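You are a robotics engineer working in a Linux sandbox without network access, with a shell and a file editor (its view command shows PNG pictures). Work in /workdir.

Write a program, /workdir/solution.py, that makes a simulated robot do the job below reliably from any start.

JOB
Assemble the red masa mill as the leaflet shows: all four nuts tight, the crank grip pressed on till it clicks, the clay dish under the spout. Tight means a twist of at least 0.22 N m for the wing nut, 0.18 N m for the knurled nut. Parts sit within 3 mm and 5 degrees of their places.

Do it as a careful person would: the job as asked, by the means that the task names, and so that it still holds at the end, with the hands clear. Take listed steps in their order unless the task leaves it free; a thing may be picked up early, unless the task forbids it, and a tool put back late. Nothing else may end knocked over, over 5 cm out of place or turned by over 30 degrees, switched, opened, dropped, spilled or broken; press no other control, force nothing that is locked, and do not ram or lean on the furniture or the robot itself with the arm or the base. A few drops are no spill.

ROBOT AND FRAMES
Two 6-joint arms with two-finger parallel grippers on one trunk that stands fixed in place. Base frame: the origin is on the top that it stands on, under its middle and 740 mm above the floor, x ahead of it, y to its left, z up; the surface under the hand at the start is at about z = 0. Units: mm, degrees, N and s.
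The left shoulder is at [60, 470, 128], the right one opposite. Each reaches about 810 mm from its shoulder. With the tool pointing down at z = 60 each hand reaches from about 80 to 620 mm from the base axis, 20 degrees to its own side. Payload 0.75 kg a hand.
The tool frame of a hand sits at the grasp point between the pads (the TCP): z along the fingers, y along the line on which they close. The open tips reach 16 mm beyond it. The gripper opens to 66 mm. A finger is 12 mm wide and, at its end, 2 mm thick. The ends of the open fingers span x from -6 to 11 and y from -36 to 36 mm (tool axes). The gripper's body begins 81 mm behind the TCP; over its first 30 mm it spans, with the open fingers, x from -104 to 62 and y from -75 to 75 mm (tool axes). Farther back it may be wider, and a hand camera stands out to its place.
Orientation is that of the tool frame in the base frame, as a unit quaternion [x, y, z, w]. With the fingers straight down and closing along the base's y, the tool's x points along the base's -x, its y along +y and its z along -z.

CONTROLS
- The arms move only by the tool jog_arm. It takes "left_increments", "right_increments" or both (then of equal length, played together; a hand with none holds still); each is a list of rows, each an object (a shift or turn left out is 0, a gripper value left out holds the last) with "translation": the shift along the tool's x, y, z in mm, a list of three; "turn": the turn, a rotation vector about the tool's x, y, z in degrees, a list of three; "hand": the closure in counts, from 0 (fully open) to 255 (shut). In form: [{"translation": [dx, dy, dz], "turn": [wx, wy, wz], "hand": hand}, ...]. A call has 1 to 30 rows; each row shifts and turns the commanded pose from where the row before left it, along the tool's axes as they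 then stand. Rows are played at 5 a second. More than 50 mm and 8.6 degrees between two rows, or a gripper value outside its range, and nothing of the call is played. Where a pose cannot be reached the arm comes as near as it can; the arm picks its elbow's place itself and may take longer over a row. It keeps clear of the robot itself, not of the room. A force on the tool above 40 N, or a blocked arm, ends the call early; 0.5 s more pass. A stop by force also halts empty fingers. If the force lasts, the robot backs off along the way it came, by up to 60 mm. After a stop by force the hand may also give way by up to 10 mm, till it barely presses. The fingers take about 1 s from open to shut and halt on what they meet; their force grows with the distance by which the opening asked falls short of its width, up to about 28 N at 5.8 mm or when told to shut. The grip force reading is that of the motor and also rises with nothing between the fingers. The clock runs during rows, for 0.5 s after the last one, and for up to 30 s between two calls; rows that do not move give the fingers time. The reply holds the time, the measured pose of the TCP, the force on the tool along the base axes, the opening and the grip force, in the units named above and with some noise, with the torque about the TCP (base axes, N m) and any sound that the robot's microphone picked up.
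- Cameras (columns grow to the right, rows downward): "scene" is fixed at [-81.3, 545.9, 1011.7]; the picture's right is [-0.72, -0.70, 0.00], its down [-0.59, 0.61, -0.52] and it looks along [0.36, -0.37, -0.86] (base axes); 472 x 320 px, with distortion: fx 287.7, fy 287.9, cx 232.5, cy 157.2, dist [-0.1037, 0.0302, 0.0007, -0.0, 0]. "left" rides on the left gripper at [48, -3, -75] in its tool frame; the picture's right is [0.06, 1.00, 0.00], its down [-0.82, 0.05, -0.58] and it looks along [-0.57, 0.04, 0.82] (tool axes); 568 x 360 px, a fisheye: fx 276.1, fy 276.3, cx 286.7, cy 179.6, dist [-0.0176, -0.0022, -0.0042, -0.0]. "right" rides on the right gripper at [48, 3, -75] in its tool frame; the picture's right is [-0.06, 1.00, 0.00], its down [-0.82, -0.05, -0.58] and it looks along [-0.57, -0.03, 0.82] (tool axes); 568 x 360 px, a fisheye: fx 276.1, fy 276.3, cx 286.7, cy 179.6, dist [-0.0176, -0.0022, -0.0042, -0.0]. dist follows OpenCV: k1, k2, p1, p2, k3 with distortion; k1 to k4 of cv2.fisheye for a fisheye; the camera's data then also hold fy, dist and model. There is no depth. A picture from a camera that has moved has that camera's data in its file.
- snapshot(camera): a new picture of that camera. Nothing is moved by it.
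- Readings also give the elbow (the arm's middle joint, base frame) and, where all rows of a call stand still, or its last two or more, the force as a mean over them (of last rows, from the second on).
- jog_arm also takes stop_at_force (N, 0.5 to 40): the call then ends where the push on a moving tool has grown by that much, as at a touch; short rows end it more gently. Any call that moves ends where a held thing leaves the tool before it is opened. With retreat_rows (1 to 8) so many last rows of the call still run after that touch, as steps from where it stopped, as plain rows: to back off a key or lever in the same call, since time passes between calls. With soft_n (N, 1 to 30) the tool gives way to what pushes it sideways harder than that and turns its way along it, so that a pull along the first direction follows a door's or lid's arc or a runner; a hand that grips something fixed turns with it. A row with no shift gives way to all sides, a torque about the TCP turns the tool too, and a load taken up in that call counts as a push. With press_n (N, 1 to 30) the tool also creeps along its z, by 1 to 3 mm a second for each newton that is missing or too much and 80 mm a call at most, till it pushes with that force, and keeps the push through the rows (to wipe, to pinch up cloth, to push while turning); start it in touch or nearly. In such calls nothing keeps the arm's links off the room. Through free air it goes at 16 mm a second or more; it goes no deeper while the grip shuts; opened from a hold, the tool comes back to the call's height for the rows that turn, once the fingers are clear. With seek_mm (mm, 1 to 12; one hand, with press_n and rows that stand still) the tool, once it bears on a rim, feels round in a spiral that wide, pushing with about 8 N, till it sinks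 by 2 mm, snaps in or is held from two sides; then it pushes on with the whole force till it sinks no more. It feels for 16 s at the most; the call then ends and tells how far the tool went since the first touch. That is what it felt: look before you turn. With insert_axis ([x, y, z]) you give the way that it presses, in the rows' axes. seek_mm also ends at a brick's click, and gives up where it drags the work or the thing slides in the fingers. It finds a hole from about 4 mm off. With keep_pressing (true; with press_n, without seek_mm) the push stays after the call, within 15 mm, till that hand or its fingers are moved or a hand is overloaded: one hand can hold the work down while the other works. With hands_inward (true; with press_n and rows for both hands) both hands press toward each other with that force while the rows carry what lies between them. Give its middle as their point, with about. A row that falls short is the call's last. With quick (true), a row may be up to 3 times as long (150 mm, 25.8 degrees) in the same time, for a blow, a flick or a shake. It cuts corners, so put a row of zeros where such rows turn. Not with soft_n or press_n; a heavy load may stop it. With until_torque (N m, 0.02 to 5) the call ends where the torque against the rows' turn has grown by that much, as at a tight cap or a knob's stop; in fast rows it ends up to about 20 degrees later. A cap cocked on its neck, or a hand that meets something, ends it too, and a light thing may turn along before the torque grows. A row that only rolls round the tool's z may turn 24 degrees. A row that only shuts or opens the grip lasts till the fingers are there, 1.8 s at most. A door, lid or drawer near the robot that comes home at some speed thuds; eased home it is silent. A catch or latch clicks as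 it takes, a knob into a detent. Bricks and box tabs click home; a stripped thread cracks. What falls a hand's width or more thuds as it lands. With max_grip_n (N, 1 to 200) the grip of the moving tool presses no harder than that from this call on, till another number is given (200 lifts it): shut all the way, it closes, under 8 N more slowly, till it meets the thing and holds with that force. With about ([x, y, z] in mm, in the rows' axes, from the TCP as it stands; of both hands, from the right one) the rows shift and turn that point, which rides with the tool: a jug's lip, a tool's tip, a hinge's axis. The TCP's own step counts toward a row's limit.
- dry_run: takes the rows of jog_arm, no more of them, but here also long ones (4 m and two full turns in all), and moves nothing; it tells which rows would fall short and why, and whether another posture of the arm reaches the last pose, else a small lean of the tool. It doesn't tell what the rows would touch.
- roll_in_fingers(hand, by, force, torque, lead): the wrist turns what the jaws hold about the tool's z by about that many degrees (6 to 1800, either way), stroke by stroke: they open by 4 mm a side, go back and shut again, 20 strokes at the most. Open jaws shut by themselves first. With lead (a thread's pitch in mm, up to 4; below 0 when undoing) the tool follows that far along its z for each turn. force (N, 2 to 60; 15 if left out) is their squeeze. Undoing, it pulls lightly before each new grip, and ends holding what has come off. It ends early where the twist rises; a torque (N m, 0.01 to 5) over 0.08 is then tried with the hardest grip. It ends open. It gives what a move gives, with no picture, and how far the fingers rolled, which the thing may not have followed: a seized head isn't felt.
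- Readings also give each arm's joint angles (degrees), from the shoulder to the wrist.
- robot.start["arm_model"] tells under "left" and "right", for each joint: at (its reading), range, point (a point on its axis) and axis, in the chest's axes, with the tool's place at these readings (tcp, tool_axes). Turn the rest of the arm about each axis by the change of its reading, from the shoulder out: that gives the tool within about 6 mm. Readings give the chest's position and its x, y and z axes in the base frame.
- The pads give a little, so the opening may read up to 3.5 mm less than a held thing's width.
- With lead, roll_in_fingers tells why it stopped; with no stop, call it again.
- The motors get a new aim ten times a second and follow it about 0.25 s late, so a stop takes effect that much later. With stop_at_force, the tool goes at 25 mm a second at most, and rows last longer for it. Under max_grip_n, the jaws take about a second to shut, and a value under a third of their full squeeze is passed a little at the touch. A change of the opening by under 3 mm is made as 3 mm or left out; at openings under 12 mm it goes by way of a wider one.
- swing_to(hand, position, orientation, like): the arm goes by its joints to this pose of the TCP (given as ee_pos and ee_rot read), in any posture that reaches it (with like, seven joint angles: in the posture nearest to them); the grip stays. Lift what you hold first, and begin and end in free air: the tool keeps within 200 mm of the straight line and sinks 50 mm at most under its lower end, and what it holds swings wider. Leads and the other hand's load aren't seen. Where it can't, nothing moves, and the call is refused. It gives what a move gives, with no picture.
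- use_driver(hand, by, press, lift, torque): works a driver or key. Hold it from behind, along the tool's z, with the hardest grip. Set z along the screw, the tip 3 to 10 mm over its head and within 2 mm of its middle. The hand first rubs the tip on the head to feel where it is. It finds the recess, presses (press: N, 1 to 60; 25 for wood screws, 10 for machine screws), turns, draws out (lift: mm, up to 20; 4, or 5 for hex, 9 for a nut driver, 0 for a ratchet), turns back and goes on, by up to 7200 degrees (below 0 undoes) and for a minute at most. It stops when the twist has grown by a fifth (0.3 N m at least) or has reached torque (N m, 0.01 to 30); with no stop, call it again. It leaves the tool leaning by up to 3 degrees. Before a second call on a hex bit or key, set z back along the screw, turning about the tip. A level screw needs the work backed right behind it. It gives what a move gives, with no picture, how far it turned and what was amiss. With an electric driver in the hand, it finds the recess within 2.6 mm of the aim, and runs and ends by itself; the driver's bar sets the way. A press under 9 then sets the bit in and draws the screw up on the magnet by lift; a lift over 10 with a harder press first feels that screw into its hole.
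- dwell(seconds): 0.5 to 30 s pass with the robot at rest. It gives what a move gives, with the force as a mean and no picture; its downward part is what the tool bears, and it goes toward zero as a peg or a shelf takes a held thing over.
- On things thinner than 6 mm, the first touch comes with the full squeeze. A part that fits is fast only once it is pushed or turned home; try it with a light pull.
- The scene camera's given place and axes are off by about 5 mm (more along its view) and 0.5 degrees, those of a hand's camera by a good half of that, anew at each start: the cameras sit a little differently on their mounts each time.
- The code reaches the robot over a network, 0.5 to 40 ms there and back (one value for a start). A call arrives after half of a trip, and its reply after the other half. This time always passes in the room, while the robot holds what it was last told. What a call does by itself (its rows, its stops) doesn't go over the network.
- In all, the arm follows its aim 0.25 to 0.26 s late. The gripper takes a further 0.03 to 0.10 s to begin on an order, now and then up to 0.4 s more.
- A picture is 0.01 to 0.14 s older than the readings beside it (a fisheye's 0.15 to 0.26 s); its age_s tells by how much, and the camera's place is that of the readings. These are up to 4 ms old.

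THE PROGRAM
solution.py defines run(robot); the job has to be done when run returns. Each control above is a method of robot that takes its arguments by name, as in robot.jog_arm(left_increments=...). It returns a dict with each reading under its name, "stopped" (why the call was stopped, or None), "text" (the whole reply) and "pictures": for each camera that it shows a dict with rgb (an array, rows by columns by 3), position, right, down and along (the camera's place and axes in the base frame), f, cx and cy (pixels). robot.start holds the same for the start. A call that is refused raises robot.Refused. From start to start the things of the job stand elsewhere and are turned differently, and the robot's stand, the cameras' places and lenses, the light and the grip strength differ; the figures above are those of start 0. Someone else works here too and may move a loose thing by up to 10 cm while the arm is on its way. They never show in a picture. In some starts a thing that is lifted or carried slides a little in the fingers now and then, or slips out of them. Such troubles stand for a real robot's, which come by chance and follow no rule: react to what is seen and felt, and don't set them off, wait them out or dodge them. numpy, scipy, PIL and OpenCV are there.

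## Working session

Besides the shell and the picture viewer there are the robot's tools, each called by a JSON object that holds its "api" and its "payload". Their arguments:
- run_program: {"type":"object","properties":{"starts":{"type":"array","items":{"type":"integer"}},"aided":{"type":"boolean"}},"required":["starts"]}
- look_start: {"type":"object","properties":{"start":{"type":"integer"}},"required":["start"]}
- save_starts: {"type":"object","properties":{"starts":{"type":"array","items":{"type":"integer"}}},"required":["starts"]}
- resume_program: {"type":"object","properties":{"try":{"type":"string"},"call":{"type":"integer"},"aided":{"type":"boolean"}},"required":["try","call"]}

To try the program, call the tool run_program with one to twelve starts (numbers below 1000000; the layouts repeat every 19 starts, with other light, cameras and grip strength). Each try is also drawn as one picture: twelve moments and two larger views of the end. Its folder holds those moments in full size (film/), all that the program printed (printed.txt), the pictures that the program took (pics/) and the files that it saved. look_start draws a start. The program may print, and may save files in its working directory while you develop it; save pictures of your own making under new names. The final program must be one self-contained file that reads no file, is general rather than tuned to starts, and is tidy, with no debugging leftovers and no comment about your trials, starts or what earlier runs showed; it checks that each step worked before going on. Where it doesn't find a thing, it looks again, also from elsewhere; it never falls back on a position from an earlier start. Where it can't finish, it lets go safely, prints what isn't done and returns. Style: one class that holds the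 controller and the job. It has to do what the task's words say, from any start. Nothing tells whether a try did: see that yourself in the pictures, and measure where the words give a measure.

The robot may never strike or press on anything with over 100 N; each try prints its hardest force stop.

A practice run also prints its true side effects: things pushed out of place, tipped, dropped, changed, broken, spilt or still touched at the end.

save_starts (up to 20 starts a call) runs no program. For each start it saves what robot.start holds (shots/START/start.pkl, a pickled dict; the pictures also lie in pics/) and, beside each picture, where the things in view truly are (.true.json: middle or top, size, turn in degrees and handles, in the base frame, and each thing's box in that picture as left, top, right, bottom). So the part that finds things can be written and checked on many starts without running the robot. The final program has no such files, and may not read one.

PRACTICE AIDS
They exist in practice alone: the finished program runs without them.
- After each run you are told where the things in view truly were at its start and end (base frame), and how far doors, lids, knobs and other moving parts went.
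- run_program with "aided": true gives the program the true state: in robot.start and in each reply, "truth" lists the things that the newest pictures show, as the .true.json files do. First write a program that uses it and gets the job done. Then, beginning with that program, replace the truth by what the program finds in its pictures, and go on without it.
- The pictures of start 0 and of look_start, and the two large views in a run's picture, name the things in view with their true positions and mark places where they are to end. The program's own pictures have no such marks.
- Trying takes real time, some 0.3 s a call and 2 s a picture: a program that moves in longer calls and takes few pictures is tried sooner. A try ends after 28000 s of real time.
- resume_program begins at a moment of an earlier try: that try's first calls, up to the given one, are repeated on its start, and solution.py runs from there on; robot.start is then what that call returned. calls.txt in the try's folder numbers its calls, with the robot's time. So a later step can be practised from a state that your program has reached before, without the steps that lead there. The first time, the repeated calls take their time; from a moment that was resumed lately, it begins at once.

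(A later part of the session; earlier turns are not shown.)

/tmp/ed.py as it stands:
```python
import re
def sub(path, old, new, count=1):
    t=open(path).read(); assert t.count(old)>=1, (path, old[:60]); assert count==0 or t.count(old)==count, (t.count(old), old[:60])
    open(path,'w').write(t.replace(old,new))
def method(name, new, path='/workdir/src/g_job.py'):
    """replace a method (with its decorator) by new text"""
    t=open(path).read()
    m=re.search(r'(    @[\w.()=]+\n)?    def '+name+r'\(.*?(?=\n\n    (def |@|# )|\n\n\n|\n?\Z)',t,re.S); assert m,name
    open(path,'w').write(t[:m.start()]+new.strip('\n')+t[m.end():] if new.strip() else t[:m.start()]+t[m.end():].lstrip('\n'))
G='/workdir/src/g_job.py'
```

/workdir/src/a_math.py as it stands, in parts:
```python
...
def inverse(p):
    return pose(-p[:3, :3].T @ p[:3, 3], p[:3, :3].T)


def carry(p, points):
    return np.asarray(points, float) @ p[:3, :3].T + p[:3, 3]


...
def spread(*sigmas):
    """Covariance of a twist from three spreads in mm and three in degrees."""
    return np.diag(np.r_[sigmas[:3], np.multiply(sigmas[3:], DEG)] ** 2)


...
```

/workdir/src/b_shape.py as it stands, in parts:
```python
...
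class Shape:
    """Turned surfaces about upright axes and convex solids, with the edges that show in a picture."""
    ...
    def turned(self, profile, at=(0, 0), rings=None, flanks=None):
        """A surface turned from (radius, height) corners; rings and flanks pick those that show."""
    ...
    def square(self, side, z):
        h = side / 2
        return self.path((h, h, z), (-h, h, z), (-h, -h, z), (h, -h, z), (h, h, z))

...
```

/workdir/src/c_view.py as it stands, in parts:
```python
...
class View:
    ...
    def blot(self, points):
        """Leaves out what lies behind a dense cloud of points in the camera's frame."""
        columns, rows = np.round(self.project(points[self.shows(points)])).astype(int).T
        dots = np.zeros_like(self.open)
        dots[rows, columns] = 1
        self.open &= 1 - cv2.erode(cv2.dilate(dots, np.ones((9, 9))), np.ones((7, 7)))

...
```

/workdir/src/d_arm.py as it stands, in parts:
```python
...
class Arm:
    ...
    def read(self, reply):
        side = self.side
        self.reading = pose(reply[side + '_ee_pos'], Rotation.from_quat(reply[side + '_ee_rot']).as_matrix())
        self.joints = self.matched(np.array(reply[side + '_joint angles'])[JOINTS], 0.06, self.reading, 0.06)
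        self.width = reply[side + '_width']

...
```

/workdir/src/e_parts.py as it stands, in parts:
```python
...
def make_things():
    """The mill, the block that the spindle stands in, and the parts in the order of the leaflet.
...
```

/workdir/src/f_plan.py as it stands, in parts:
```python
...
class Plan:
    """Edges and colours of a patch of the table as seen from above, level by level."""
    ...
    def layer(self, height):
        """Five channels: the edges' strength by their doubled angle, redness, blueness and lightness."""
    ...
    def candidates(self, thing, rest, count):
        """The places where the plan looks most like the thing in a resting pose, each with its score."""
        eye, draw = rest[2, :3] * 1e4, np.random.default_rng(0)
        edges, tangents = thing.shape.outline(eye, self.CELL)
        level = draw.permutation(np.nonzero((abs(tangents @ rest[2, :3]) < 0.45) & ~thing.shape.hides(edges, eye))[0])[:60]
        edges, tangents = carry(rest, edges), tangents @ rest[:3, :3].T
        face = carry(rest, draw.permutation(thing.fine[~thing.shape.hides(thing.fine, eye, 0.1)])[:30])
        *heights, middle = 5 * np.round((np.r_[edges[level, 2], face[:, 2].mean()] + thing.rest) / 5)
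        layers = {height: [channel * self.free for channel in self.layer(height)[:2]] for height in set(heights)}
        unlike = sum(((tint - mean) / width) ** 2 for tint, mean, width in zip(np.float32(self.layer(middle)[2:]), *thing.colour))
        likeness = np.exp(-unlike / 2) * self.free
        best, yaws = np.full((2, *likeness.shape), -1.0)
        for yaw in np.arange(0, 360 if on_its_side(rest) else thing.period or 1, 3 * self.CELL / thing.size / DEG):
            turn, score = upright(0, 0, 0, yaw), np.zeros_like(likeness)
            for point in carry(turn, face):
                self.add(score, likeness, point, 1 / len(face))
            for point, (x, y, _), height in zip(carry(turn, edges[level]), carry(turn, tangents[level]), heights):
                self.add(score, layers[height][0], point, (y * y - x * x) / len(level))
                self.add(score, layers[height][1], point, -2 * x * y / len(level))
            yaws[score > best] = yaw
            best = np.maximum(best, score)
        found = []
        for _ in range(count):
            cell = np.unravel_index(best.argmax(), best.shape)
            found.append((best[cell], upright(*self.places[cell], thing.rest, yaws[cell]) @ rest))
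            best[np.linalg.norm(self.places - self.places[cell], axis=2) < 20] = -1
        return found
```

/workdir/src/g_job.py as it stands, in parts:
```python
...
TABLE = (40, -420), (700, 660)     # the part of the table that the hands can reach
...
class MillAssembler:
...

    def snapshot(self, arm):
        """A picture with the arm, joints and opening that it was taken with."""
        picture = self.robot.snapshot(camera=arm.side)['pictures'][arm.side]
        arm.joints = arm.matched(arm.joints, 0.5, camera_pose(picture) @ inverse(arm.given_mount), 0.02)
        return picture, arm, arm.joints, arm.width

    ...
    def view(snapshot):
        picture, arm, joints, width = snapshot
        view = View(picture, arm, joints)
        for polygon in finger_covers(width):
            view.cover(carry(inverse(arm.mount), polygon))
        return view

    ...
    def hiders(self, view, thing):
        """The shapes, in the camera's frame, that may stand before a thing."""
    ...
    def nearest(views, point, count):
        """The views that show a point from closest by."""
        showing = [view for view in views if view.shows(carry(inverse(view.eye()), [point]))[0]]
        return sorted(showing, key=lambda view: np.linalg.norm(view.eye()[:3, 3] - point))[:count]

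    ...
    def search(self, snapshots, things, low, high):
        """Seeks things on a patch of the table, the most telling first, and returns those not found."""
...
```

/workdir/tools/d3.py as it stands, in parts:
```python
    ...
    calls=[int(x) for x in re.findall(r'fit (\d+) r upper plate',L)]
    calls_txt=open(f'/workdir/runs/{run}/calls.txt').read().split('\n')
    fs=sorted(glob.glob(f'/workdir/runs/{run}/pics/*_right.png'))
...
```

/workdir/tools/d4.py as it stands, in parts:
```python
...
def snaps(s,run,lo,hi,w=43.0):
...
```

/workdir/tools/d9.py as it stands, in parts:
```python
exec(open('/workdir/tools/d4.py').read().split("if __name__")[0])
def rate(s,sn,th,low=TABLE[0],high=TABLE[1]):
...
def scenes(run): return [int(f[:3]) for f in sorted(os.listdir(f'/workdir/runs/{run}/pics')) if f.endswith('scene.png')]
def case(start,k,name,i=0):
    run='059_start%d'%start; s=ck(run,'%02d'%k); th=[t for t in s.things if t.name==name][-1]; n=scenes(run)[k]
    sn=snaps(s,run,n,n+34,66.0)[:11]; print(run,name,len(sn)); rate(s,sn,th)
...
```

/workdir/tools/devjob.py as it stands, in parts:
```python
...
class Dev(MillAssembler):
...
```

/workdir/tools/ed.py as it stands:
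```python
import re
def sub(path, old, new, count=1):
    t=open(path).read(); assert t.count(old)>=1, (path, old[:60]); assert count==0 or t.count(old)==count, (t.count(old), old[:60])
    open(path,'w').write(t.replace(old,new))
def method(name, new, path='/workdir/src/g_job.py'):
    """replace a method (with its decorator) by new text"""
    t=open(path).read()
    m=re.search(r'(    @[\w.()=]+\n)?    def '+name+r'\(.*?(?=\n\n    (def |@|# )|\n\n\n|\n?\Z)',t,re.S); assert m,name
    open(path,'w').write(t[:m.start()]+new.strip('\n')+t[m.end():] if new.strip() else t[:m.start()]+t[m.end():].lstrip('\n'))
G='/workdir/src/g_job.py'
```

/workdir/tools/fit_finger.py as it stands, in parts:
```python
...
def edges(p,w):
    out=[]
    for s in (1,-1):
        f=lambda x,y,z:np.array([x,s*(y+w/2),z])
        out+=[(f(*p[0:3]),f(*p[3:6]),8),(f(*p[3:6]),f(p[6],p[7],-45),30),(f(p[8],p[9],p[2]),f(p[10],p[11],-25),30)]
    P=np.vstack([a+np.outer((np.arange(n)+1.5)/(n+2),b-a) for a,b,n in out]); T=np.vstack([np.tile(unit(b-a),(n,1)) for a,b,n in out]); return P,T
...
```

```bash
cd /workdir; cat tools/f5.py; cat tools/f5sum.py; cat > /tmp/t1.py <<'EOF'
exec(open('/workdir/tools/d9.py').read().split("if __name__")[0])
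ims=[]
for start,k in ((1,2),(6,2)):
    run='059_start%d'%start; s=ck(run,'%02d'%k); n=scenes(run)[k]; sn=snaps(s,run,n,n+34,66.0)[:11]
    th=s.named['worm']; s.put(th,None); views=[s.view(x) for x in sn]
    print(start,s.named['hopper'].place[:2,3].round())
    known=[carry(t.place,t.fine) for t in s.things if t.place is not None]
    for v in views:
        for kk in known: v.blot(carry(inverse(v.eye()),kk))
    plan=Plan(views,*TABLE); L=np.float32(plan.layer(25))
    unlike=sum(((t-m)/w)**2 for t,m,w in zip(L[2:],*th.colour))
    im=np.dstack([L[3]*200+128+L[4]*100,128+L[4]*100,L[2]*200+128+L[4]*100]).clip(0,255).astype(np.uint8)
    ims.append(np.hstack([im,np.repeat((np.exp(-unlike/2)*255).astype(np.uint8)[...,None],3,2)])[::-1,::-1])
cv2.imwrite('/workdir/v/m.png',np.vstack(ims))
EOF
python3 /tmp/t1.py
```

```text
exec(open('/workdir/tools/f3.py').read().split("if __name__")[0])
ORDER=['dish','gasket','bridge','bronze bush','nylon bush','block','upper plate','hopper','wiper','grinding plate','crank','crank grip','knurled nut','worm','wing nut']
import glob
os.chdir('/workdir/v')
for n in map(int,sys.argv[1:]):
    s,shots,truth=load(sorted(glob.glob(f'/workdir/runs/*_start{n}/survey.pkl'))[-1],Counted(type('R',(),dict(start={},Refused=None))))
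    for a,b in zip(s.things,make_things()):
        for k,v in vars(b).items():
            if k!='place': setattr(a,k,v)
    T={}
    for tr in truth:
        name,pl=true_pose(tr)
        if name=='upper plate': pl=upright(pl[0,3]-12.5,pl[1,3],0,0)
        if name=='crank': pl=pl@upright(-54.5,0)
        T.setdefault(name,[]).append(pl)
    def searched(th):
        out=[]
        for r,pl in sorted(s.rated,key=lambda e:-e[0]):
            near=[(k,q) for k,v in T.items() for q in v if np.linalg.norm((q-pl)[:2,3])<14]
            if near and near[0][0]==th.name:
                if not out and th.place is not None: pl=th.place
                out.append('%.2f ok(%s,%.0f)'%(r,(pl-near[0][1])[:3,3].round(),wrap(yaw_of(pl)-yaw_of(near[0][1]),th.period)))
            else: out.append('%.2f %s'%(r,near[0][0] if near else pl[:2,3].round()))
        print('  %-14s'%th.name,' | '.join(out[:2]))
    s.searched=searched; t=time.time(); print('start',n,fmt(s.mill.place))
    s.search(shots,[t for k in ORDER for t in s.things if t.name==k],(40,-420),(700,660)); print(time.time()-t); del s.searched; save(s,f'/workdir/v/found{n}.pkl')
import re
for f in ('/workdir/v/o1.txt','/workdir/v/o2.txt'):
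    for l in open(f):
        l=l.rstrip()
        if l.startswith('start'): print('\n'+l[:8],end=' ')
        elif 'crank grip' in l[:17] or 'knurled' in l[:17]: print(' '.join(l.split('|')[0].split()[1:]),'/',l.split('|')[1].split()[0],end='; ')
        elif l.startswith('  '):
            a=l[17:].split('|'); r=[float(x.split()[0]) for x in a]
            if 'ok' not in a[0] or r[0]<1.25 or (r[0]-r[1]<0.1 and 'wing' not in l): print('\n   !!',l,end=' ')
        elif not re.match(r'[\d.]+$',l): print(l)Traceback (most recent call last):
  File "/tmp/t1.py", line 1, in <module>
    exec(open('/workdir/tools/d9.py').read().split("if __name__")[0])
    ~~~~^^^^^^^^^^^^^^^^^^^^^^^^^^^^^^^^^^^^^^^^^^^^^^^^^^^^^^^^^^^^^
  File "<string>", line 1
    exec(open('/workdir/tools/d4.py').read().split("
                                                   ^
SyntaxError: unterminated string literal (detected at line 1)
```

View /workdir/v/m.png

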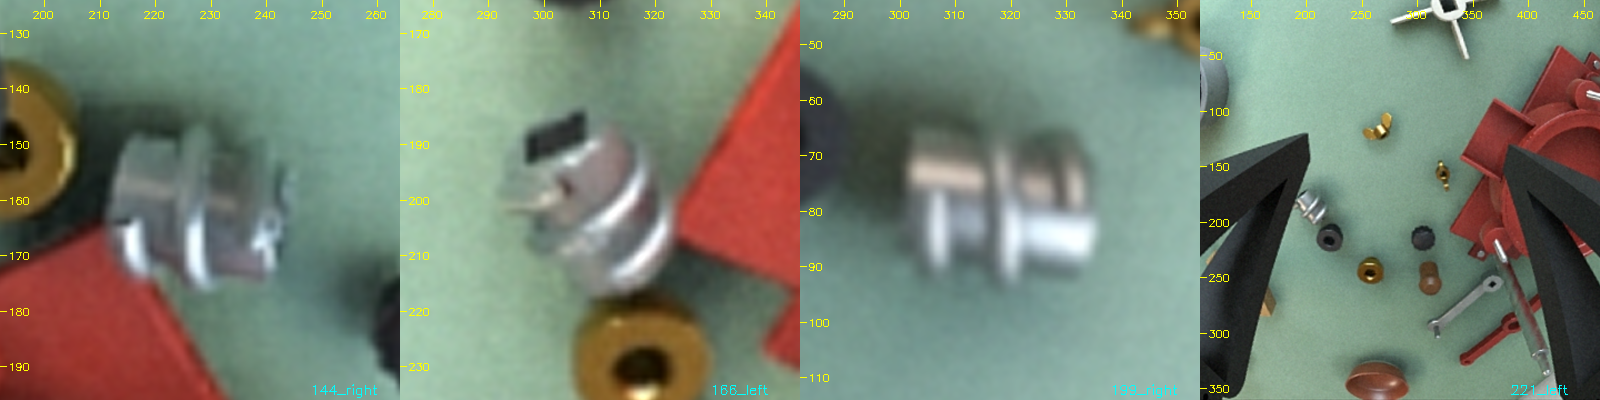

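```bash
cd /workdir; sed -i "1s/.*/exec(open('\/workdir\/tools\/d9.py').read().rsplit('if __name__',1)[0])/" /tmp/t1.py; python3 /tmp/t1.py
```

```text
1 [363. 569.]
6 [200.  60.]
```

View /workdir/v/m.png

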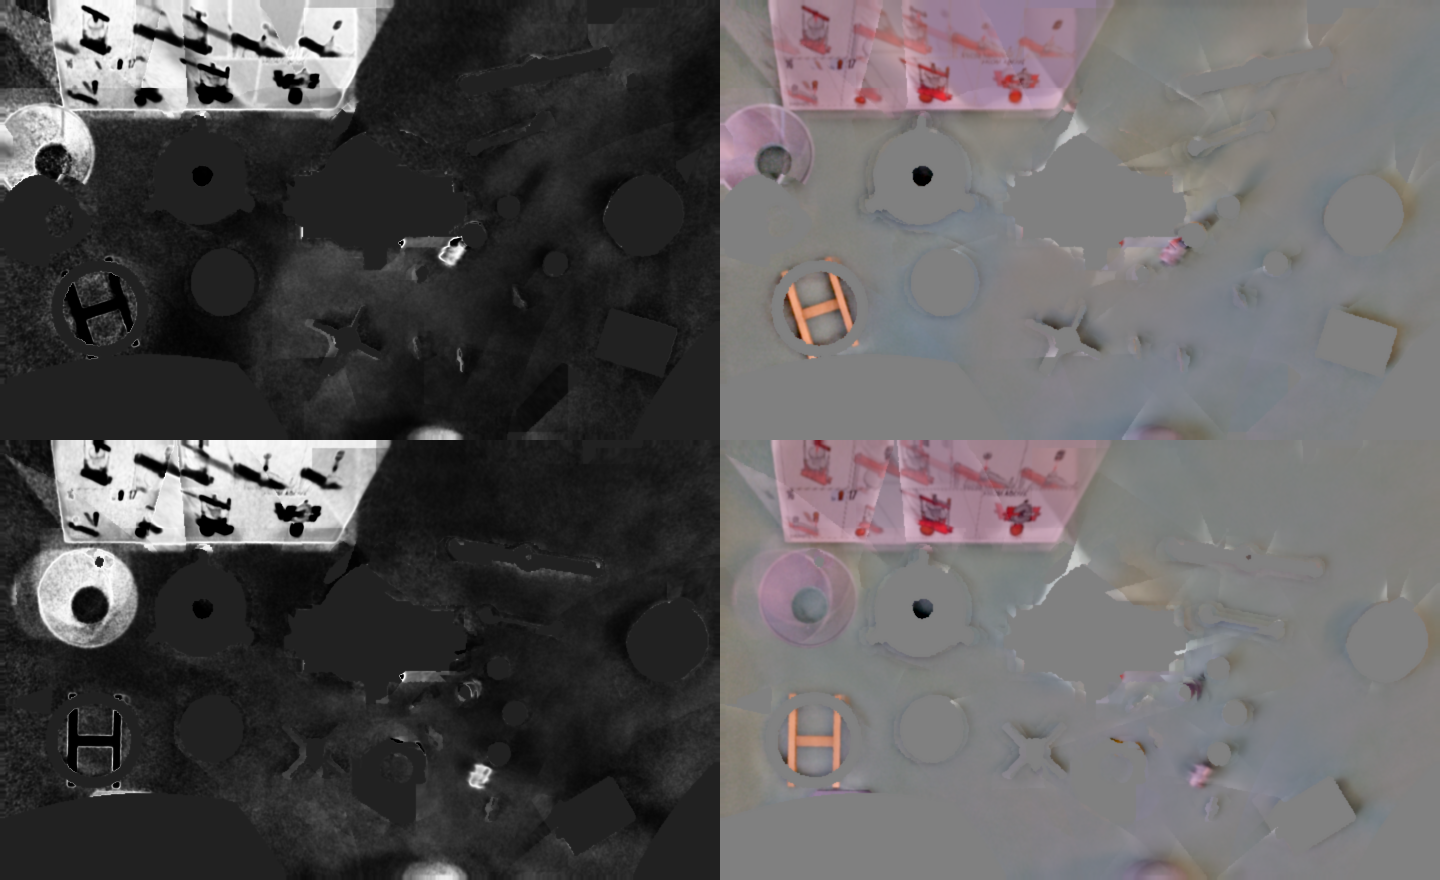

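```bash
cd /workdir; cat > /tmp/t1.py <<'EOF'
exec(open('/workdir/tools/d9.py').read().rsplit('if __name__',1)[0])
for start,k in ((1,2),(6,2)):
    run='059_start%d'%start; s=ck(run,'01'); n=scenes(run)[k]; sn=snaps(s,run,n,n+34,66.0)[:11]
    rate(s,sn,s.named['worm'])
# upright worm: old and new model on the first survey and on close looks
import copy
old=Shape().turned([(0, 0), (12.4, 0), (12.4, 34), (0, 34)], rings=(2,), flanks=()).square(14.2, 34).turned([(12.4, 1), (16.5, 2), (16.5, 28), (12.4, 30)], rings=(), flanks=())
for start in range(10):
    run='059_start%d'%start; s=ck(run,'01'); th=s.named['worm']; sn=snaps(s,run,1,33,66.0); views=[s.view(x) for x in sn]
    out=[]
    for shape in (old,th.shape):
        fits=[v.fit(shape,inverse(v.eye())@th.place,spread(1.5,1.5,.3,.1,.1,2),s.hiders(v,th),2) for v in s.nearest(views,th.place[:3,3]+UP*15,3)]
        out.append([(round(float(f.support),2),len(f.points)) for f in fits if f])
    print(start,*out)
EOF
python3 /tmp/t1.py
```

```text
  worm 0 [(1.08, 0.94, [531.0, 386.0], 0), (0.98, 0.86, [672.0, 106.0], 0), (0.95, 0.86, [645.0, 107.0], 0)] 1.1s
  worm 90 [(1.17, 0.79, [329.0, -28.0], 152), (1.15, 0.82, [302.0, -8.0], -40), (0.9, 0.79, [669.0, 86.0], 74)] 2.2s
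  worm 0 [(1.1, 0.81, [197.0, -71.0], 0), (0.97, 0.89, [680.0, 100.0], 0), (0.93, 0.82, [534.0, 407.0], 0)] 1.1s
  worm 90 [(0.9, 0.82, [663.0, 91.0], 45), (0.84, 0.8, [687.0, 88.0], 124), (0.84, 0.77, [675.0, 125.0], -108)] 2.3s
0 [(0.41, 43), (0.48, 40), (0.51, 38)] [(0.43, 47), (0.48, 44), (0.48, 42)]
1 [(0.63, 42), (0.59, 39), (0.66, 38)] [(0.61, 46), (0.58, 43), (0.62, 42)]
2 [(0.5, 42), (0.55, 40), (0.54, 34)] [(0.51, 46), (0.55, 44), (0.51, 36)]
3 [(0.66, 43), (0.7, 40), (0.52, 20)] [(0.69, 47), (0.72, 44), (0.51, 26)]
4 [(0.76, 42), (0.72, 40), (0.6, 32)] [(0.77, 46), (0.73, 44), (0.58, 36)]
5 [(0.61, 41), (0.58, 38), (0.57, 33)] [(0.63, 45), (0.54, 42), (0.56, 37)]
6 [(0.56, 42), (0.66, 35), (0.58, 38)] [(0.51, 46), (0.64, 39), (0.56, 42)]
7 [(0.6, 42), (0.76, 22), (0.6, 38)] [(0.61, 46), (0.77, 24), (0.62, 42)]
8 [(0.64, 42), (0.67, 39), (0.63, 38)] [(0.65, 46), (0.65, 43), (0.63, 42)]
9 [(0.75, 42), (0.78, 40), (0.76, 37)] [(0.76, 46), (0.78, 44), (0.74, 41)]
```

```bash
cd /workdir; cat > /tmp/e2.py <<'EOF'
exec(open('/workdir/tools/ed.py').read())
F='/workdir/src/f_plan.py'
sub(F,"""        best, yaws = np.full((2, *likeness.shape), -1.0)
""","""        reach = 2 * int(thing.size / self.CELL) + 11
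        likeness -= np.maximum(cv2.blur(np.exp(-unlike / 2), (reach, reach)) - 0.4, 0) * (reach < 70)
        best, yaws = np.full((2, *likeness.shape), -1.0)
""")
EOF
python3 /tmp/e2.py
cat > tools/d10.py <<'EOF'
exec(open('/workdir/tools/d9.py').read().rsplit('if __name__',1)[0])
import builtins
for run in sys.argv[1:]:
    s=ck(run,'01'); last=[int(l.split()[0]) for l in open(f'/workdir/runs/{run}/calls.txt') if 'snapshot' in l and int(l.split()[0])<=s.absolute]
    sn=snaps(s,run,1,10000,66.0)[:len(last)]; ref={t:t.place for t in s.things}; R=[]
    def spy(*a,**k):
        r=builtins.max(*a,**k)
        if len(a)==1 and isinstance(a[0],list) and isinstance(r,tuple) and isinstance(r[1],np.ndarray) and r[1].shape==(4,4): R.append(sorted([x[0] for x in a[0]])[::-1][:2])
        return r
    globals()['max']=spy
    things=[t for t in s.things[1:] if not t.stand]; s.search(sn,things,*TABLE); del globals()['max']
    out=[]
    for t,r in zip(sorted(things,key=lambda t:TELLING.index(t.name)),R):
        d=999 if t.place is None else min(np.linalg.norm((t.place-p)[:2,3]) for u,p in ref.items() if u.name==t.name and p is not None)
        if d>4 or r[0]<1.3 or (r[0]-r[1]<0.12 and t.name!='wing nut'): out.append('%s %.2f/%.2f d%.0f'%(t.name,*r,d))
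    print(run,len(sn),'; '.join(out),flush=True)
EOF
python3 - <<'EOF'
t=open('/tmp/t1.py').read().split('# upright')[0]; open('/tmp/t2.py','w').write(t+"case(0,1,'wing nut'); case(5,1,'wing nut')")
EOF
(python3 tools/d10.py 059_start{0..9} > /tmp/o1.txt 2>&1 &) ; python3 /tmp/t2.py; python3 tools/d10.py 058_start{11,12,13,14,15,16,17,18}; sleep 20; cat /tmp/o1.txt
```

```text
  worm 0 [(1.07, 0.77, [309.0, -17.0], 0), (1.02, 0.84, [530.0, 385.0], 0), (0.92, 0.79, [572.0, -290.0], 0)] 1.2s
  worm 90 [(1.17, 0.79, [329.0, -28.0], 152), (1.15, 0.82, [302.0, -8.0], -40), (0.99, 0.74, [321.0, -4.0], -108)] 2.3s
  worm 0 [(1.1, 0.81, [197.0, -71.0], 0), (0.88, 0.72, [40.0, -4.0], 0), (0.87, 0.76, [534.0, 407.0], 0)] 1.1s
  worm 90 [(1.11, 0.75, [203.0, -79.0], 145), (1.11, 0.72, [173.0, -62.0], -19), (0.97, 0.72, [185.0, -88.0], 88)] 2.5s
059_start0 wing nut 11
  wing nut 0 [(0.93, 0.65, [114.0, 31.0], 0), (0.68, 0.49, [257.0, 502.0], 0), (0.65, 0.5, [246.0, 467.0], 0)] 1.3s
  wing nut 90 [(1.08, 0.53, [120.0, 32.0], 162), (0.7, 0.48, [257.0, 518.0], -57), (0.7, 0.45, [254.0, 493.0], 75)] 1.3s
059_start5 wing nut 11
  wing nut 0 [(1.27, 0.99, [273.0, 73.0], 0), (1.07, 0.9, [333.0, -68.0], 0), (1.02, 0.84, [347.0, -53.0], 0)] 1.4s
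  wing nut 90 [(1.49, 0.96, [279.0, 74.0], -176), (1.32, 1.03, [332.0, -73.0], 64), (1.32, 1.02, [351.0, -53.0], -154)] 1.6s
058_start11 19 
058_start12 19 
058_start13 19 grinding plate 1.29/0.73 d0
058_start14 19 grinding plate 1.18/0.76 d0
058_start15 19 
058_start16 19 
058_start17 19 
058_start18 19 
059_start0 66 grinding plate 1.25/0.76 d1; knurled nut 1.25/1.06 d1; wing nut 1.20/1.08 d69; wing nut 1.08/0.79 d1
059_start1 19 
059_start2 19 
059_start3 19 
Traceback (most recent call last):
  File "/workdir/tools/d10.py", line 14, in <module>
    d=999 if t.place is None else min(np.linalg.norm((t.place-p)[:2,3]) for u,p in ref.items() if u.name==t.name and p is not None)
                                  ~~~^^^^^^^^^^^^^^^^^^^^^^^^^^^^^^^^^^^^^^^^^^^^^^^^^^^^^^^^^^^^^^^^^^^^^^^^^^^^^^^^^^^^^^^^^^^^^^
ValueError: min() iterable argument is empty
```

```bash
cd /workdir; cat > solution.py <<'EOF'
exec(open('/workdir/tools/exp.py').read(),globals())
@quiet
def run(robot,box):
    s=box['s']=Dev(robot); s.run()
EOF
python3 -c "
exec(open('/workdir/tools/exp.py').read()); print(len(make_things()))"; du -sh runs; df -h /workdir | tail -1
```

```text
20
4.0G	runs
/dev/vda        252G  5.6G   76G   7% /
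```

{"api": "run_program", "payload": {"starts": [19,21,22,23,25,26,27,28,29,30], "aided": true}}

```text
start 19: the program ran to its end; ended at 2460 s after 1414 calls; force stops 5, the hardest at 53 N; side effects: none; picture: runs/060_start19/film.png
truly, at the start (base frame, mm): bronze bush middle [363.0, -46.0, 11.0], turned -81.0 degrees; mill spindle middle [154.0, -258.0, 98.0], turned -68.0 degrees; masa wiper middle [254.0, 137.0, 9.0], turned -43.0 degrees; grinding plate middle [271.0, 311.0, 12.0], turned -93.0 degrees; corn hopper middle [426.0, 536.0, 35.0], turned -90.0 degrees; feed worm middle [292.0, -143.0, 17.0], turned -89.0 degrees; ring gasket middle [257.0, 480.0, 16.0], turned -107.0 degrees; upper plate middle [450.0, 351.0, 15.0], turned -90.0 degrees; bearing bridge middle [521.0, -194.0, 7.0], turned -88.0 degrees; nylon bush middle [342.0, -146.0, 12.0], turned -78.0 degrees; mill crank middle [421.0, -164.0, 15.0], turned -86.0 degrees; crank washer middle [135.0, -212.0, 39.0], turned -68.0 degrees; clay dish middle [341.0, -328.0, 19.0], turned -102.0 degrees; wing nut middle [246.0, -22.0, 10.0], turned 20.0 degrees; wing nut middle [177.0, 5.0, 10.0], turned -16.0 degrees; wing nut middle [203.0, -124.0, 10.0], turned 19.0 degrees
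truly, at the end (base frame, mm): mill spindle middle [395.0, 91.0, 140.0], turned 90.0 degrees; corn hopper middle [396.0, 90.0, 139.0], turned 120.0 degrees; feed worm middle [395.0, 91.0, 122.0], turned 0.0 degrees; upper plate middle [389.0, 101.0, 109.0], turned 30.0 degrees; bearing bridge middle [395.0, 90.0, 187.0], turned -90.0 degrees; nylon bush middle [396.0, 91.0, 192.0], turned -54.0 degrees; mill crank middle [395.0, 37.0, 217.0], turned -90.0 degrees; crank washer middle [396.0, 92.0, 220.0], turned 25.0 degrees; clay dish middle [341.0, -328.0, 19.0], turned -102.0 degrees; wing nut middle [482.0, 90.0, 113.0], turned 11.0 degrees; wing nut middle [351.0, 15.0, 113.0], turned 96.0 degrees; wing nut middle [351.0, 165.0, 113.0], turned 121.0 degrees; knurled nut middle [416.0, 76.0, 138.0], turned -124.0 degrees; crank grip middle [297.0, -89.0, 21.0], turned -118.0 degrees; gasket rest middle [257.0, 480.0, 7.0], turned -107.0 degrees; spindle block middle [146.0, -238.0, 19.0], turned -68.0 degrees
5 troubles; Not done: tightening the knurled nut; fitting the crank grip; pressing the crank grip on; putting the dish und / VERDICT [('mill crank', [395.0, 37.0, 217.0], 198.0, 3, -90.0), ('clay dish', [341.0, -328.0, 19.0], 0.0, 0, - /

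start 21: the program ran to its end; ended at 349 s after 190 calls; force stops 0; side effects: none; picture: runs/060_start21/film.png
truly, at the start (base frame, mm): bronze bush middle [299.0, -68.0, 11.0], turned -81.0 degrees; mill spindle middle [204.0, -323.0, 98.0], turned -64.0 degrees; masa wiper middle [280.0, 129.0, 9.0], turned -56.0 degrees; grinding plate middle [229.0, 332.0, 12.0], turned -81.0 degrees; corn hopper middle [446.0, 568.0, 35.0], turned -85.0 degrees; feed worm middle [292.0, -132.0, 17.0], turned -103.0 degrees; ring gasket middle [242.0, 484.0, 16.0], turned -83.0 degrees; upper plate middle [448.0, 341.0, 15.0], turned -92.0 degrees; bearing bridge middle [591.0, -204.0, 7.0], turned -83.0 degrees; nylon bush middle [349.0, -183.0, 12.0], turned -103.0 degrees; mill crank middle [453.0, -131.0, 15.0], turned -64.0 degrees; crank washer middle [182.0, -279.0, 39.0], turned -64.0 degrees; clay dish middle [362.0, -297.0, 19.0], turned -81.0 degrees; wing nut middle [197.0, -31.0, 10.0], turned -12.0 degrees; wing nut middle [213.0, -109.0, 10.0], turned 31.0 degrees; wing nut middle [216.0, -183.0, 10.0], turned 8.0 degrees
truly, at the end (base frame, mm): bronze bush middle [397.0, 90.0, 70.0], turned -50.0 degrees; mill spindle middle [352.0, 98.0, 90.0], turned 110.0 degrees; masa wiper middle [280.0, 129.0, 9.0], turned -56.0 degrees; grinding plate middle [229.0, 332.0, 12.0], turned -81.0 degrees; corn hopper middle [446.0, 568.0, 35.0], turned -85.0 degrees; feed worm middle [292.0, -132.0, 17.0], turned -103.0 degrees; ring gasket middle [242.0, 484.0, 16.0], turned -83.0 degrees; upper plate middle [448.0, 341.0, 15.0], turned -92.0 degrees; bearing bridge middle [591.0, -204.0, 7.0], turned -83.0 degrees; nylon bush middle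 [349.0, -183.0, 12.0], turned -103.0 degrees; mill crank middle [453.0, -131.0, 15.0], turned -64.0 degrees; crank washer middle [181.0, -279.0, 39.0], turned -64.0 degrees; clay dish middle [362.0, -297.0, 19.0], turned -81.0 degrees; wing nut middle [197.0, -31.0, 10.0], turned -12.0 degrees; wing nut middle [213.0, -109.0, 10.0], turned 31.0 degrees; wing nut middle [216.0, -183.0, 10.0], turned 8.0 degrees
5 troubles; Not done: fitting the spindle; fitting the wiper; fitting the grinding plate; fitting the worm; fitting the ga / VERDICT [('bronze bush', [397.0, 90.0, 70.0], 47.0, 51, -50.0), ('mill spindle', [352.0, 98.0, 90.0], 58.0, 75 /

start 22: the program ran to its end; ended at 2128 s after 1307 calls; force stops 0; side effects: none; picture: runs/060_start22/film.png
truly, at the start (base frame, mm): bronze bush middle [177.0, 49.0, 11.0], turned -76.0 degrees; mill spindle middle [182.0, -322.0, 98.0], turned -100.0 degrees; masa wiper middle [255.0, 161.0, 9.0], turned -62.0 degrees; grinding plate middle [206.0, 325.0, 12.0], turned -74.0 degrees; corn hopper middle [442.0, 559.0, 35.0], turned -63.0 degrees; feed worm middle [305.0, -147.0, 17.0], turned -101.0 degrees; ring gasket middle [248.0, 516.0, 16.0], turned -105.0 degrees; upper plate middle [452.0, 352.0, 15.0], turned -90.0 degrees; bearing bridge middle [572.0, -218.0, 7.0], turned -84.0 degrees; nylon bush middle [343.0, -216.0, 12.0], turned -99.0 degrees; mill crank middle [500.0, -6.0, 15.0], turned -76.0 degrees; crank washer middle [191.0, -273.0, 39.0], turned -100.0 degrees; clay dish middle [383.0, -309.0, 19.0], turned -88.0 degrees; wing nut middle [229.0, -12.0, 10.0], turned 8.0 degrees; wing nut middle [167.0, -57.0, 10.0], turned 9.0 degrees; wing nut middle [90.0, -20.0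, 10.0], turned -4.0 degrees
truly, at the end (base frame, mm): mill spindle middle [395.0, 90.0, 140.0], turned 84.0 degrees; corn hopper middle [395.0, 90.0, 139.0], turned 161.0 degrees; upper plate middle [389.0, 79.0, 109.0], turned 150.0 degrees; bearing bridge middle [395.0, 91.0, 187.0], turned -90.0 degrees; nylon bush middle [395.0, 90.0, 192.0], turned -88.0 degrees; mill crank middle [396.0, 35.0, 219.0], turned -89.0 degrees; crank washer middle [395.0, 89.0, 219.0], turned 124.0 degrees; clay dish middle [274.0, 91.0, 19.0], turned 83.0 degrees; wing nut middle [482.0, 90.0, 113.0], turned 59.0 degrees; wing nut middle [351.0, 165.0, 113.0], turned 98.0 degrees; wing nut middle [351.0, 15.0, 113.0], turned 70.0 degrees; knurled nut middle [395.0, 89.0, 229.0], turned 116.0 degrees; crank grip middle [397.0, -21.0, 232.0], turned 173.0 degrees; gasket rest middle [247.0, 516.0, 7.0], turned -105.0 degrees; spindle block middle [186.0, -301.0, 19.0], turned -100.0 degrees; leaflet middle [644.0, 350.0, 133.0], turned -90.0 degrees
0 troubles; The mill is assembled. / VERDICT [] /

start 23: the program ran to its end; ended at 601 s after 317 calls; force stops 0; side effects: none; picture: runs/060_start23/film.png
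truly, at the start (base frame, mm): bronze bush middle [342.0, -54.0, 11.0], turned -79.0 degrees; mill spindle middle [166.0, -300.0, 98.0], turned -64.0 degrees; masa wiper middle [247.0, 170.0, 9.0], turned -13.0 degrees; grinding plate middle [284.0, 328.0, 12.0], turned -93.0 degrees; corn hopper middle [456.0, 579.0, 35.0], turned -81.0 degrees; feed worm middle [304.0, -121.0, 17.0], turned -96.0 degrees; ring gasket middle [243.0, 505.0, 16.0], turned -89.0 degrees; upper plate middle [452.0, 352.0, 15.0], turned -90.0 degrees; bearing bridge middle [616.0, -201.0, 7.0], turned -98.0 degrees; nylon bush middle [363.0, -104.0, 12.0], turned -92.0 degrees; mill crank middle [490.0, -90.0, 15.0], turned -96.0 degrees; crank washer middle [144.0, -256.0, 39.0], turned -64.0 degrees; clay dish middle [340.0, -288.0, 19.0], turned -94.0 degrees; wing nut middle [187.0, -24.0, 10.0], turned -51.0 degrees; wing nut middle [130.0, -29.0, 10.0], turned -34.0 degrees; wing nut middle [226.0, -111.0, 10.0], turned -18.0 degrees
truly, at the end (base frame, mm): bronze bush middle [395.0, 91.0, 60.0], turned 101.0 degrees; mill spindle middle [412.0, 115.0, 89.0], turned -159.0 degrees; masa wiper middle [247.0, 170.0, 9.0], turned -13.0 degrees; grinding plate middle [284.0, 328.0, 12.0], turned -93.0 degrees; corn hopper middle [456.0, 579.0, 35.0], turned -81.0 degrees; feed worm middle [304.0, -121.0, 17.0], turned -96.0 degrees; ring gasket middle [243.0, 505.0, 16.0], turned -89.0 degrees; upper plate middle [452.0, 352.0, 15.0], turned -90.0 degrees; bearing bridge middle [616.0, -201.0, 7.0], turned -98.0 degrees; nylon bush middle [363.0, -104.0, 12.0], turned -92.0 degrees; mill crank middle [490.0, -90.0, 15.0], turned -96.0 degrees; crank washer middle [149.0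, -253.0, 39.0], turned -59.0 degrees; clay dish middle [340.0, -288.0, 19.0], turned -94.0 degrees; wing nut middle [187.0, -24.0, 10.0], turned -51.0 degrees; wing nut middle [130.0, -29.0, 10.0], turned -34.0 degrees; wing nut middle [226.0, -111.0, 10.0], turned -18.0 degrees
10 troubles; Not done: fitting the spindle; fitting the wiper; fitting the grinding plate; fitting the worm; fitting the ga / VERDICT [('mill spindle', [412.0, 115.0, 89.0], 60.0, 76, -159.0), ('masa wiper', [247.0, 170.0, 9.0], 0.0, 0, /

start 25: the program ran to its end; ended at 2478 s after 1398 calls; force stops 0; side effects: none; picture: runs/060_start25/film.png
truly, at the start (base frame, mm): bronze bush middle [283.0, -118.0, 11.0], turned -121.0 degrees; mill spindle middle [141.0, -254.0, 98.0], turned -58.0 degrees; masa wiper middle [225.0, 181.0, 9.0], turned -44.0 degrees; grinding plate middle [259.0, 335.0, 12.0], turned -90.0 degrees; corn hopper middle [445.0, 522.0, 35.0], turned -91.0 degrees; feed worm middle [356.0, -189.0, 17.0], turned -103.0 degrees; ring gasket middle [241.0, 515.0, 16.0], turned -91.0 degrees; upper plate middle [452.0, 352.0, 15.0], turned -90.0 degrees; bearing bridge middle [522.0, -131.0, 7.0], turned -99.0 degrees; nylon bush middle [222.0, -95.0, 12.0], turned -96.0 degrees; mill crank middle [423.0, -127.0, 15.0], turned -101.0 degrees; crank washer middle [115.0, -212.0, 39.0], turned -58.0 degrees; clay dish middle [389.0, -344.0, 19.0], turned -81.0 degrees; wing nut middle [301.0, 27.0, 10.0], turned -48.0 degrees; wing nut middle [246.0, 7.0, 10.0], turned 31.0 degrees; wing nut middle [135.0, -83.0, 10.0], turned -17.0 degrees
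truly, at the end (base frame, mm): mill spindle middle [395.0, 90.0, 140.0], turned 84.0 degrees; corn hopper middle [396.0, 90.0, 139.0], turned 136.0 degrees; feed worm middle [395.0, 90.0, 122.0], turned -97.0 degrees; upper plate middle [389.0, 79.0, 109.0], turned 150.0 degrees; bearing bridge middle [396.0, 90.0, 187.0], turned -90.0 degrees; nylon bush middle [396.0, 89.0, 192.0], turned -51.0 degrees; mill crank middle [396.0, 34.0, 218.0], turned -89.0 degrees; crank washer middle [396.0, 88.0, 220.0], turned 136.0 degrees; clay dish middle [275.0, 90.0, 19.0], turned 88.0 degrees; wing nut middle [352.0, 165.0, 113.0], turned -131.0 degrees; wing nut middle [352.0, 15.0, 113.0], turned 120.0 degrees; knurled nut middle [396.0, 88.0, 229.0], turned 151.0 degrees; crank grip middle [397.0, -22.0, 231.0], turned -130.0 degrees; gasket rest middle [241.0, 515.0, 7.0], turned -91.0 degrees; spindle block middle [129.0, -235.0, 19.0], turned -58.0 degrees; leaflet middle [644.0, 350.0, 133.0], turned -90.0 degrees
1 troubles; The mill is assembled. / VERDICT [] /

start 26: the program ran to its end; ended at 614 s after 372 calls; force stops 0; side effects: none; picture: runs/060_start26/film.png
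truly, at the start (base frame, mm): bronze bush middle [304.0, -70.0, 11.0], turned -88.0 degrees; mill spindle middle [208.0, -290.0, 98.0], turned -68.0 degrees; masa wiper middle [214.0, 159.0, 9.0], turned -67.0 degrees; grinding plate middle [296.0, 312.0, 12.0], turned -85.0 degrees; corn hopper middle [445.0, 548.0, 35.0], turned -79.0 degrees; feed worm middle [356.0, -196.0, 17.0], turned -107.0 degrees; ring gasket middle [253.0, 491.0, 16.0], turned -68.0 degrees; upper plate middle [452.0, 352.0, 15.0], turned -90.0 degrees; bearing bridge middle [590.0, -220.0, 7.0], turned -69.0 degrees; nylon bush middle [255.0, -153.0, 12.0], turned -93.0 degrees; mill crank middle [474.0, -119.0, 15.0], turned -113.0 degrees; crank washer middle [189.0, -244.0, 39.0], turned -68.0 degrees; clay dish middle [359.0, -331.0, 19.0], turned -73.0 degrees; wing nut middle [162.0, 17.0, 10.0], turned -59.0 degrees; wing nut middle [159.0, -46.0, 10.0], turned -22.0 degrees; wing nut middle [339.0, -141.0, 10.0], turned 49.0 degrees
truly, at the end (base frame, mm): mill spindle middle [395.0, 91.0, 140.0], turned 115.0 degrees; masa wiper middle [395.0, 90.0, 72.0], turned 26.0 degrees; grinding plate middle [396.0, 91.0, 93.0], turned -155.0 degrees; corn hopper middle [445.0, 548.0, 35.0], turned -79.0 degrees; feed worm middle [395.0, 91.0, 122.0], turned -66.0 degrees; ring gasket middle [394.0, 86.0, 93.0], turned -179.0 degrees; upper plate middle [452.0, 352.0, 15.0], turned -90.0 degrees; bearing bridge middle [590.0, -220.0, 7.0], turned -69.0 degrees; nylon bush middle [255.0, -153.0, 12.0], turned -93.0 degrees; mill crank middle [474.0, -119.0, 15.0], turned -113.0 degrees; crank washer middle [188.0, -242.0, 39.0], turned -68.0 degrees; clay dish middle [359.0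, -331.0, 19.0], turned -73.0 degrees; wing nut middle [162.0, 17.0, 10.0], turned -59.0 degrees; wing nut middle [159.0, -46.0, 10.0], turned -22.0 degrees; wing nut middle [339.0, -141.0, 10.0], turned 49.0 degrees; knurled nut middle [296.0, 32.0, 9.0], turned -110.0 degrees
5 troubles; Not done: fitting the gasket; fitting the upper plate; fitting the wing nut; running the wing nuts down; tight / VERDICT [('corn hopper', [445.0, 548.0, 35.0], 0.0, 0, -79.0), ('ring gasket', [394.0, 86.0, 93.0], 90.0, 1, - /

start 27: the program ran to its end; ended at 190 s after 96 calls; force stops 0; side effects: none; picture: runs/060_start27/film.png
truly, at the start (base frame, mm): bronze bush middle [287.0, -91.0, 11.0], turned -62.0 degrees; mill spindle middle [192.0, -267.0, 98.0], turned -114.0 degrees; masa wiper middle [204.0, 141.0, 9.0], turned -49.0 degrees; grinding plate middle [252.0, 319.0, 12.0], turned -96.0 degrees; corn hopper middle [441.0, 542.0, 35.0], turned -99.0 degrees; feed worm middle [358.0, -188.0, 17.0], turned -69.0 degrees; ring gasket middle [257.0, 504.0, 16.0], turned -107.0 degrees; upper plate middle [452.0, 352.0, 15.0], turned -90.0 degrees; bearing bridge middle [559.0, -109.0, 7.0], turned -80.0 degrees; nylon bush middle [303.0, -188.0, 12.0], turned -82.0 degrees; mill crank middle [463.0, -103.0, 15.0], turned -115.0 degrees; crank washer middle [212.0, -221.0, 39.0], turned -114.0 degrees; clay dish middle [355.0, -295.0, 19.0], turned -92.0 degrees; wing nut middle [243.0, 14.0, 10.0], turned -7.0 degrees; wing nut middle [319.0, -1.0, 10.0], turned 17.0 degrees; wing nut middle [171.0, -98.0, 10.0], turned 49.0 degrees
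truly, at the end (base frame, mm): bronze bush middle [395.0, 90.0, 60.0], turned -18.0 degrees; mill spindle middle [192.0, -267.0, 98.0], turned -114.0 degrees; masa wiper middle [204.0, 141.0, 9.0], turned -49.0 degrees; grinding plate middle [252.0, 319.0, 12.0], turned -96.0 degrees; corn hopper middle [441.0, 542.0, 35.0], turned -99.0 degrees; feed worm middle [358.0, -188.0, 17.0], turned -69.0 degrees; ring gasket middle [257.0, 504.0, 16.0], turned -107.0 degrees; upper plate middle [452.0, 352.0, 15.0], turned -90.0 degrees; bearing bridge middle [559.0, -109.0, 7.0], turned -80.0 degrees; nylon bush middle [303.0, -188.0, 12.0], turned -82.0 degrees; mill crank middle [463.0, -103.0, 15.0], turned -115.0 degrees; crank washer middle [212.0, -221.0, 39.0], turned -114.0 degrees; clay dish middle [355.0, -295.0, 19.0], turned -92.0 degrees; wing nut middle [243.0, 14.0, 10.0], turned -7.0 degrees; wing nut middle [319.0, -1.0, 10.0], turned 17.0 degrees; wing nut middle [171.0, -98.0, 10.0], turned 49.0 degrees
5 troubles; Not done: fitting the bronze bush; fitting the spindle; fitting the wiper; fitting the grinding plate; fitting / VERDICT [('mill spindle', [192.0, -267.0, 98.0], 7.0, 0, -114.0), ('masa wiper', [204.0, 141.0, 9.0], 0.0, 0,  /

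start 28: the program ran to its end; ended at 3079 s after 1644 calls; force stops 5, the hardest at 46 N; side effects: none; picture: runs/060_start28/film.png
truly, at the start (base frame, mm): bronze bush middle [325.0, -48.0, 11.0], turned -116.0 degrees; mill spindle middle [146.0, -232.0, 98.0], turned -56.0 degrees; masa wiper middle [207.0, 171.0, 9.0], turned -23.0 degrees; grinding plate middle [224.0, 310.0, 12.0], turned -86.0 degrees; corn hopper middle [435.0, 585.0, 35.0], turned -74.0 degrees; feed worm middle [280.0, -135.0, 17.0], turned -99.0 degrees; ring gasket middle [245.0, 497.0, 16.0], turned -116.0 degrees; upper plate middle [452.0, 352.0, 15.0], turned -90.0 degrees; bearing bridge middle [593.0, -217.0, 7.0], turned -111.0 degrees; nylon bush middle [340.0, -122.0, 12.0], turned -75.0 degrees; mill crank middle [490.0, -149.0, 15.0], turned -94.0 degrees; crank washer middle [118.0, -190.0, 39.0], turned -56.0 degrees; clay dish middle [290.0, -308.0, 19.0], turned -93.0 degrees; wing nut middle [230.0, 36.0, 10.0], turned -23.0 degrees; wing nut middle [131.0, 35.0, 10.0], turned 25.0 degrees; wing nut middle [239.0, -186.0, 10.0], turned 24.0 degrees
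truly, at the end (base frame, mm): mill spindle middle [395.0, 91.0, 140.0], turned 88.0 degrees; corn hopper middle [396.0, 90.0, 139.0], turned 150.0 degrees; feed worm middle [395.0, 91.0, 122.0], turned -92.0 degrees; upper plate middle [389.0, 79.0, 109.0], turned 150.0 degrees; bearing bridge middle [396.0, 90.0, 187.0], turned -90.0 degrees; nylon bush middle [395.0, 91.0, 192.0], turned -54.0 degrees; mill crank middle [394.0, 36.0, 217.0], turned -92.0 degrees; crank washer middle [395.0, 90.0, 220.0], turned -53.0 degrees; clay dish middle [290.0, -308.0, 19.0], turned -93.0 degrees; wing nut middle [482.0, 90.0, 113.0], turned 126.0 degrees; wing nut middle [351.0, 165.0, 114.0], turned 142.0 degrees; wing nut middle [352.0, 15.0, 114.0], turned -9.0 degrees; knurled nut middle [416.0, 77.0, 139.0], turned -125.0 degrees; crank grip middle [432.0, -115.0, 21.0], turned -95.0 degrees; gasket rest middle [245.0, 497.0, 7.0], turned -116.0 degrees; spindle block middle [134.0, -214.0, 19.0], turned -56.0 degrees
5 troubles; Not done: tightening the knurled nut; fitting the crank grip; pressing the crank grip on; putting the dish und / VERDICT [('mill crank', [394.0, 36.0, 217.0], 198.0, 3, -92.0), ('clay dish', [290.0, -308.0, 19.0], 0.0, 0, - /

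start 29: the program ran to its end; ended at 1763 s after 1045 calls; force stops 0; side effects: none; picture: runs/060_start29/film.png
truly, at the start (base frame, mm): bronze bush middle [292.0, -44.0, 11.0], turned -78.0 degrees; mill spindle middle [220.0, -318.0, 98.0], turned -101.0 degrees; masa wiper middle [197.0, 163.0, 9.0], turned -65.0 degrees; grinding plate middle [230.0, 331.0, 12.0], turned -102.0 degrees; corn hopper middle [445.0, 579.0, 35.0], turned -74.0 degrees; feed worm middle [296.0, -121.0, 17.0], turned -98.0 degrees; ring gasket middle [263.0, 499.0, 16.0], turned -86.0 degrees; upper plate middle [452.0, 352.0, 15.0], turned -90.0 degrees; bearing bridge middle [529.0, -84.0, 7.0], turned -71.0 degrees; nylon bush middle [290.0, -200.0, 12.0], turned -88.0 degrees; mill crank middle [423.0, -149.0, 15.0], turned -93.0 degrees; crank washer middle [229.0, -269.0, 39.0], turned -101.0 degrees; clay dish middle [369.0, -309.0, 19.0], turned -105.0 degrees; wing nut middle [195.0, -17.0, 10.0], turned -22.0 degrees; wing nut middle [229.0, 48.0, 10.0], turned -43.0 degrees; wing nut middle [238.0, -154.0, 10.0], turned 46.0 degrees
truly, at the end (base frame, mm): mill spindle middle [397.0, 91.0, 140.0], turned 118.0 degrees; corn hopper middle [394.0, 90.0, 139.0], turned 163.0 degrees; feed worm middle [396.0, 90.0, 122.0], turned -62.0 degrees; upper plate middle [389.0, 101.0, 109.0], turned 29.0 degrees; bearing bridge middle [402.0, 91.0, 197.0], turned -87.0 degrees; nylon bush middle [290.0, -200.0, 12.0], turned -88.0 degrees; mill crank middle [423.0, -149.0, 15.0], turned -93.0 degrees; crank washer middle [229.0, -269.0, 39.0], turned -101.0 degrees; clay dish middle [369.0, -309.0, 19.0], turned -105.0 degrees; wing nut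 middle [351.0, 15.0, 113.0], turned -162.0 degrees; wing nut middle [351.0, 165.0, 113.0], turned 120.0 degrees; knurled nut middle [299.0, 20.0, 9.0], turned -52.0 degrees; crank grip middle [364.0, -109.0, 21.0], turned -68.0 degrees; gasket rest middle [264.0, 499.0, 7.0], turned -87.0 degrees; spindle block middle [224.0, -296.0, 19.0], turned -101.0 degrees; leaflet middle [644.0, 350.0, 133.0], turned -90.0 degrees
6 troubles; Not done: fitting the bridge; fitting the nylon bush; fitting the crank; fitting the washer; fitting the knurl / VERDICT [('bearing bridge', [402.0, 91.0, 197.0], 179.0, 7, -87.0), ('nylon bush', [290.0, -200.0, 12.0], 0.0, /

start 30: the program ran to its end; ended at 2619 s after 1521 calls; force stops 0; side effects: none; picture: runs/060_start30/film.png
truly, at the start (base frame, mm): bronze bush middle [324.0, -49.0, 11.0], turned -120.0 degrees; mill spindle middle [153.0, -261.0, 98.0], turned -71.0 degrees; masa wiper middle [187.0, 143.0, 9.0], turned -75.0 degrees; grinding plate middle [274.0, 327.0, 12.0], turned -76.0 degrees; corn hopper middle [448.0, 536.0, 35.0], turned -97.0 degrees; feed worm middle [289.0, -127.0, 17.0], turned -117.0 degrees; ring gasket middle [264.0, 503.0, 16.0], turned -89.0 degrees; upper plate middle [452.0, 352.0, 15.0], turned -90.0 degrees; bearing bridge middle [578.0, -126.0, 7.0], turned -74.0 degrees; nylon bush middle [206.0, -92.0, 12.0], turned -63.0 degrees; mill crank middle [473.0, -90.0, 15.0], turned -106.0 degrees; crank washer middle [137.0, -214.0, 39.0], turned -71.0 degrees; clay dish middle [322.0, -325.0, 19.0], turned -109.0 degrees; wing nut middle [266.0, -40.0, 10.0], turned -25.0 degrees; wing nut middle [227.0, 31.0, 10.0], turned 4.0 degrees; wing nut middle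 [243.0, -190.0, 10.0], turned 12.0 degrees
truly, at the end (base frame, mm): mill spindle middle [396.0, 89.0, 140.0], turned 85.0 degrees; corn hopper middle [396.0, 90.0, 139.0], turned 140.0 degrees; upper plate middle [390.0, 80.0, 109.0], turned 150.0 degrees; bearing bridge middle [396.0, 90.0, 187.0], turned -90.0 degrees; nylon bush middle [396.0, 89.0, 192.0], turned -17.0 degrees; mill crank middle [396.0, 34.0, 218.0], turned -90.0 degrees; crank washer middle [395.0, 88.0, 220.0], turned 151.0 degrees; clay dish middle [274.0, 91.0, 19.0], turned 62.0 degrees; wing nut middle [482.0, 90.0, 113.0], turned 80.0 degrees; wing nut middle [352.0, 15.0, 113.0], turned -117.0 degrees; wing nut middle [352.0, 165.0, 113.0], turned -131.0 degrees; knurled nut middle [396.0, 88.0, 230.0], turned 137.0 degrees; crank grip middle [395.0, -22.0, 231.0], turned -139.0 degrees; gasket rest middle [264.0, 503.0, 7.0], turned -90.0 degrees; spindle block middle [145.0, -240.0, 19.0], turned -71.0 degrees; leaflet middle [644.0, 350.0, 133.0], turned -90.0 degrees
1 troubles; The mill is assembled. / VERDICT [] /
```

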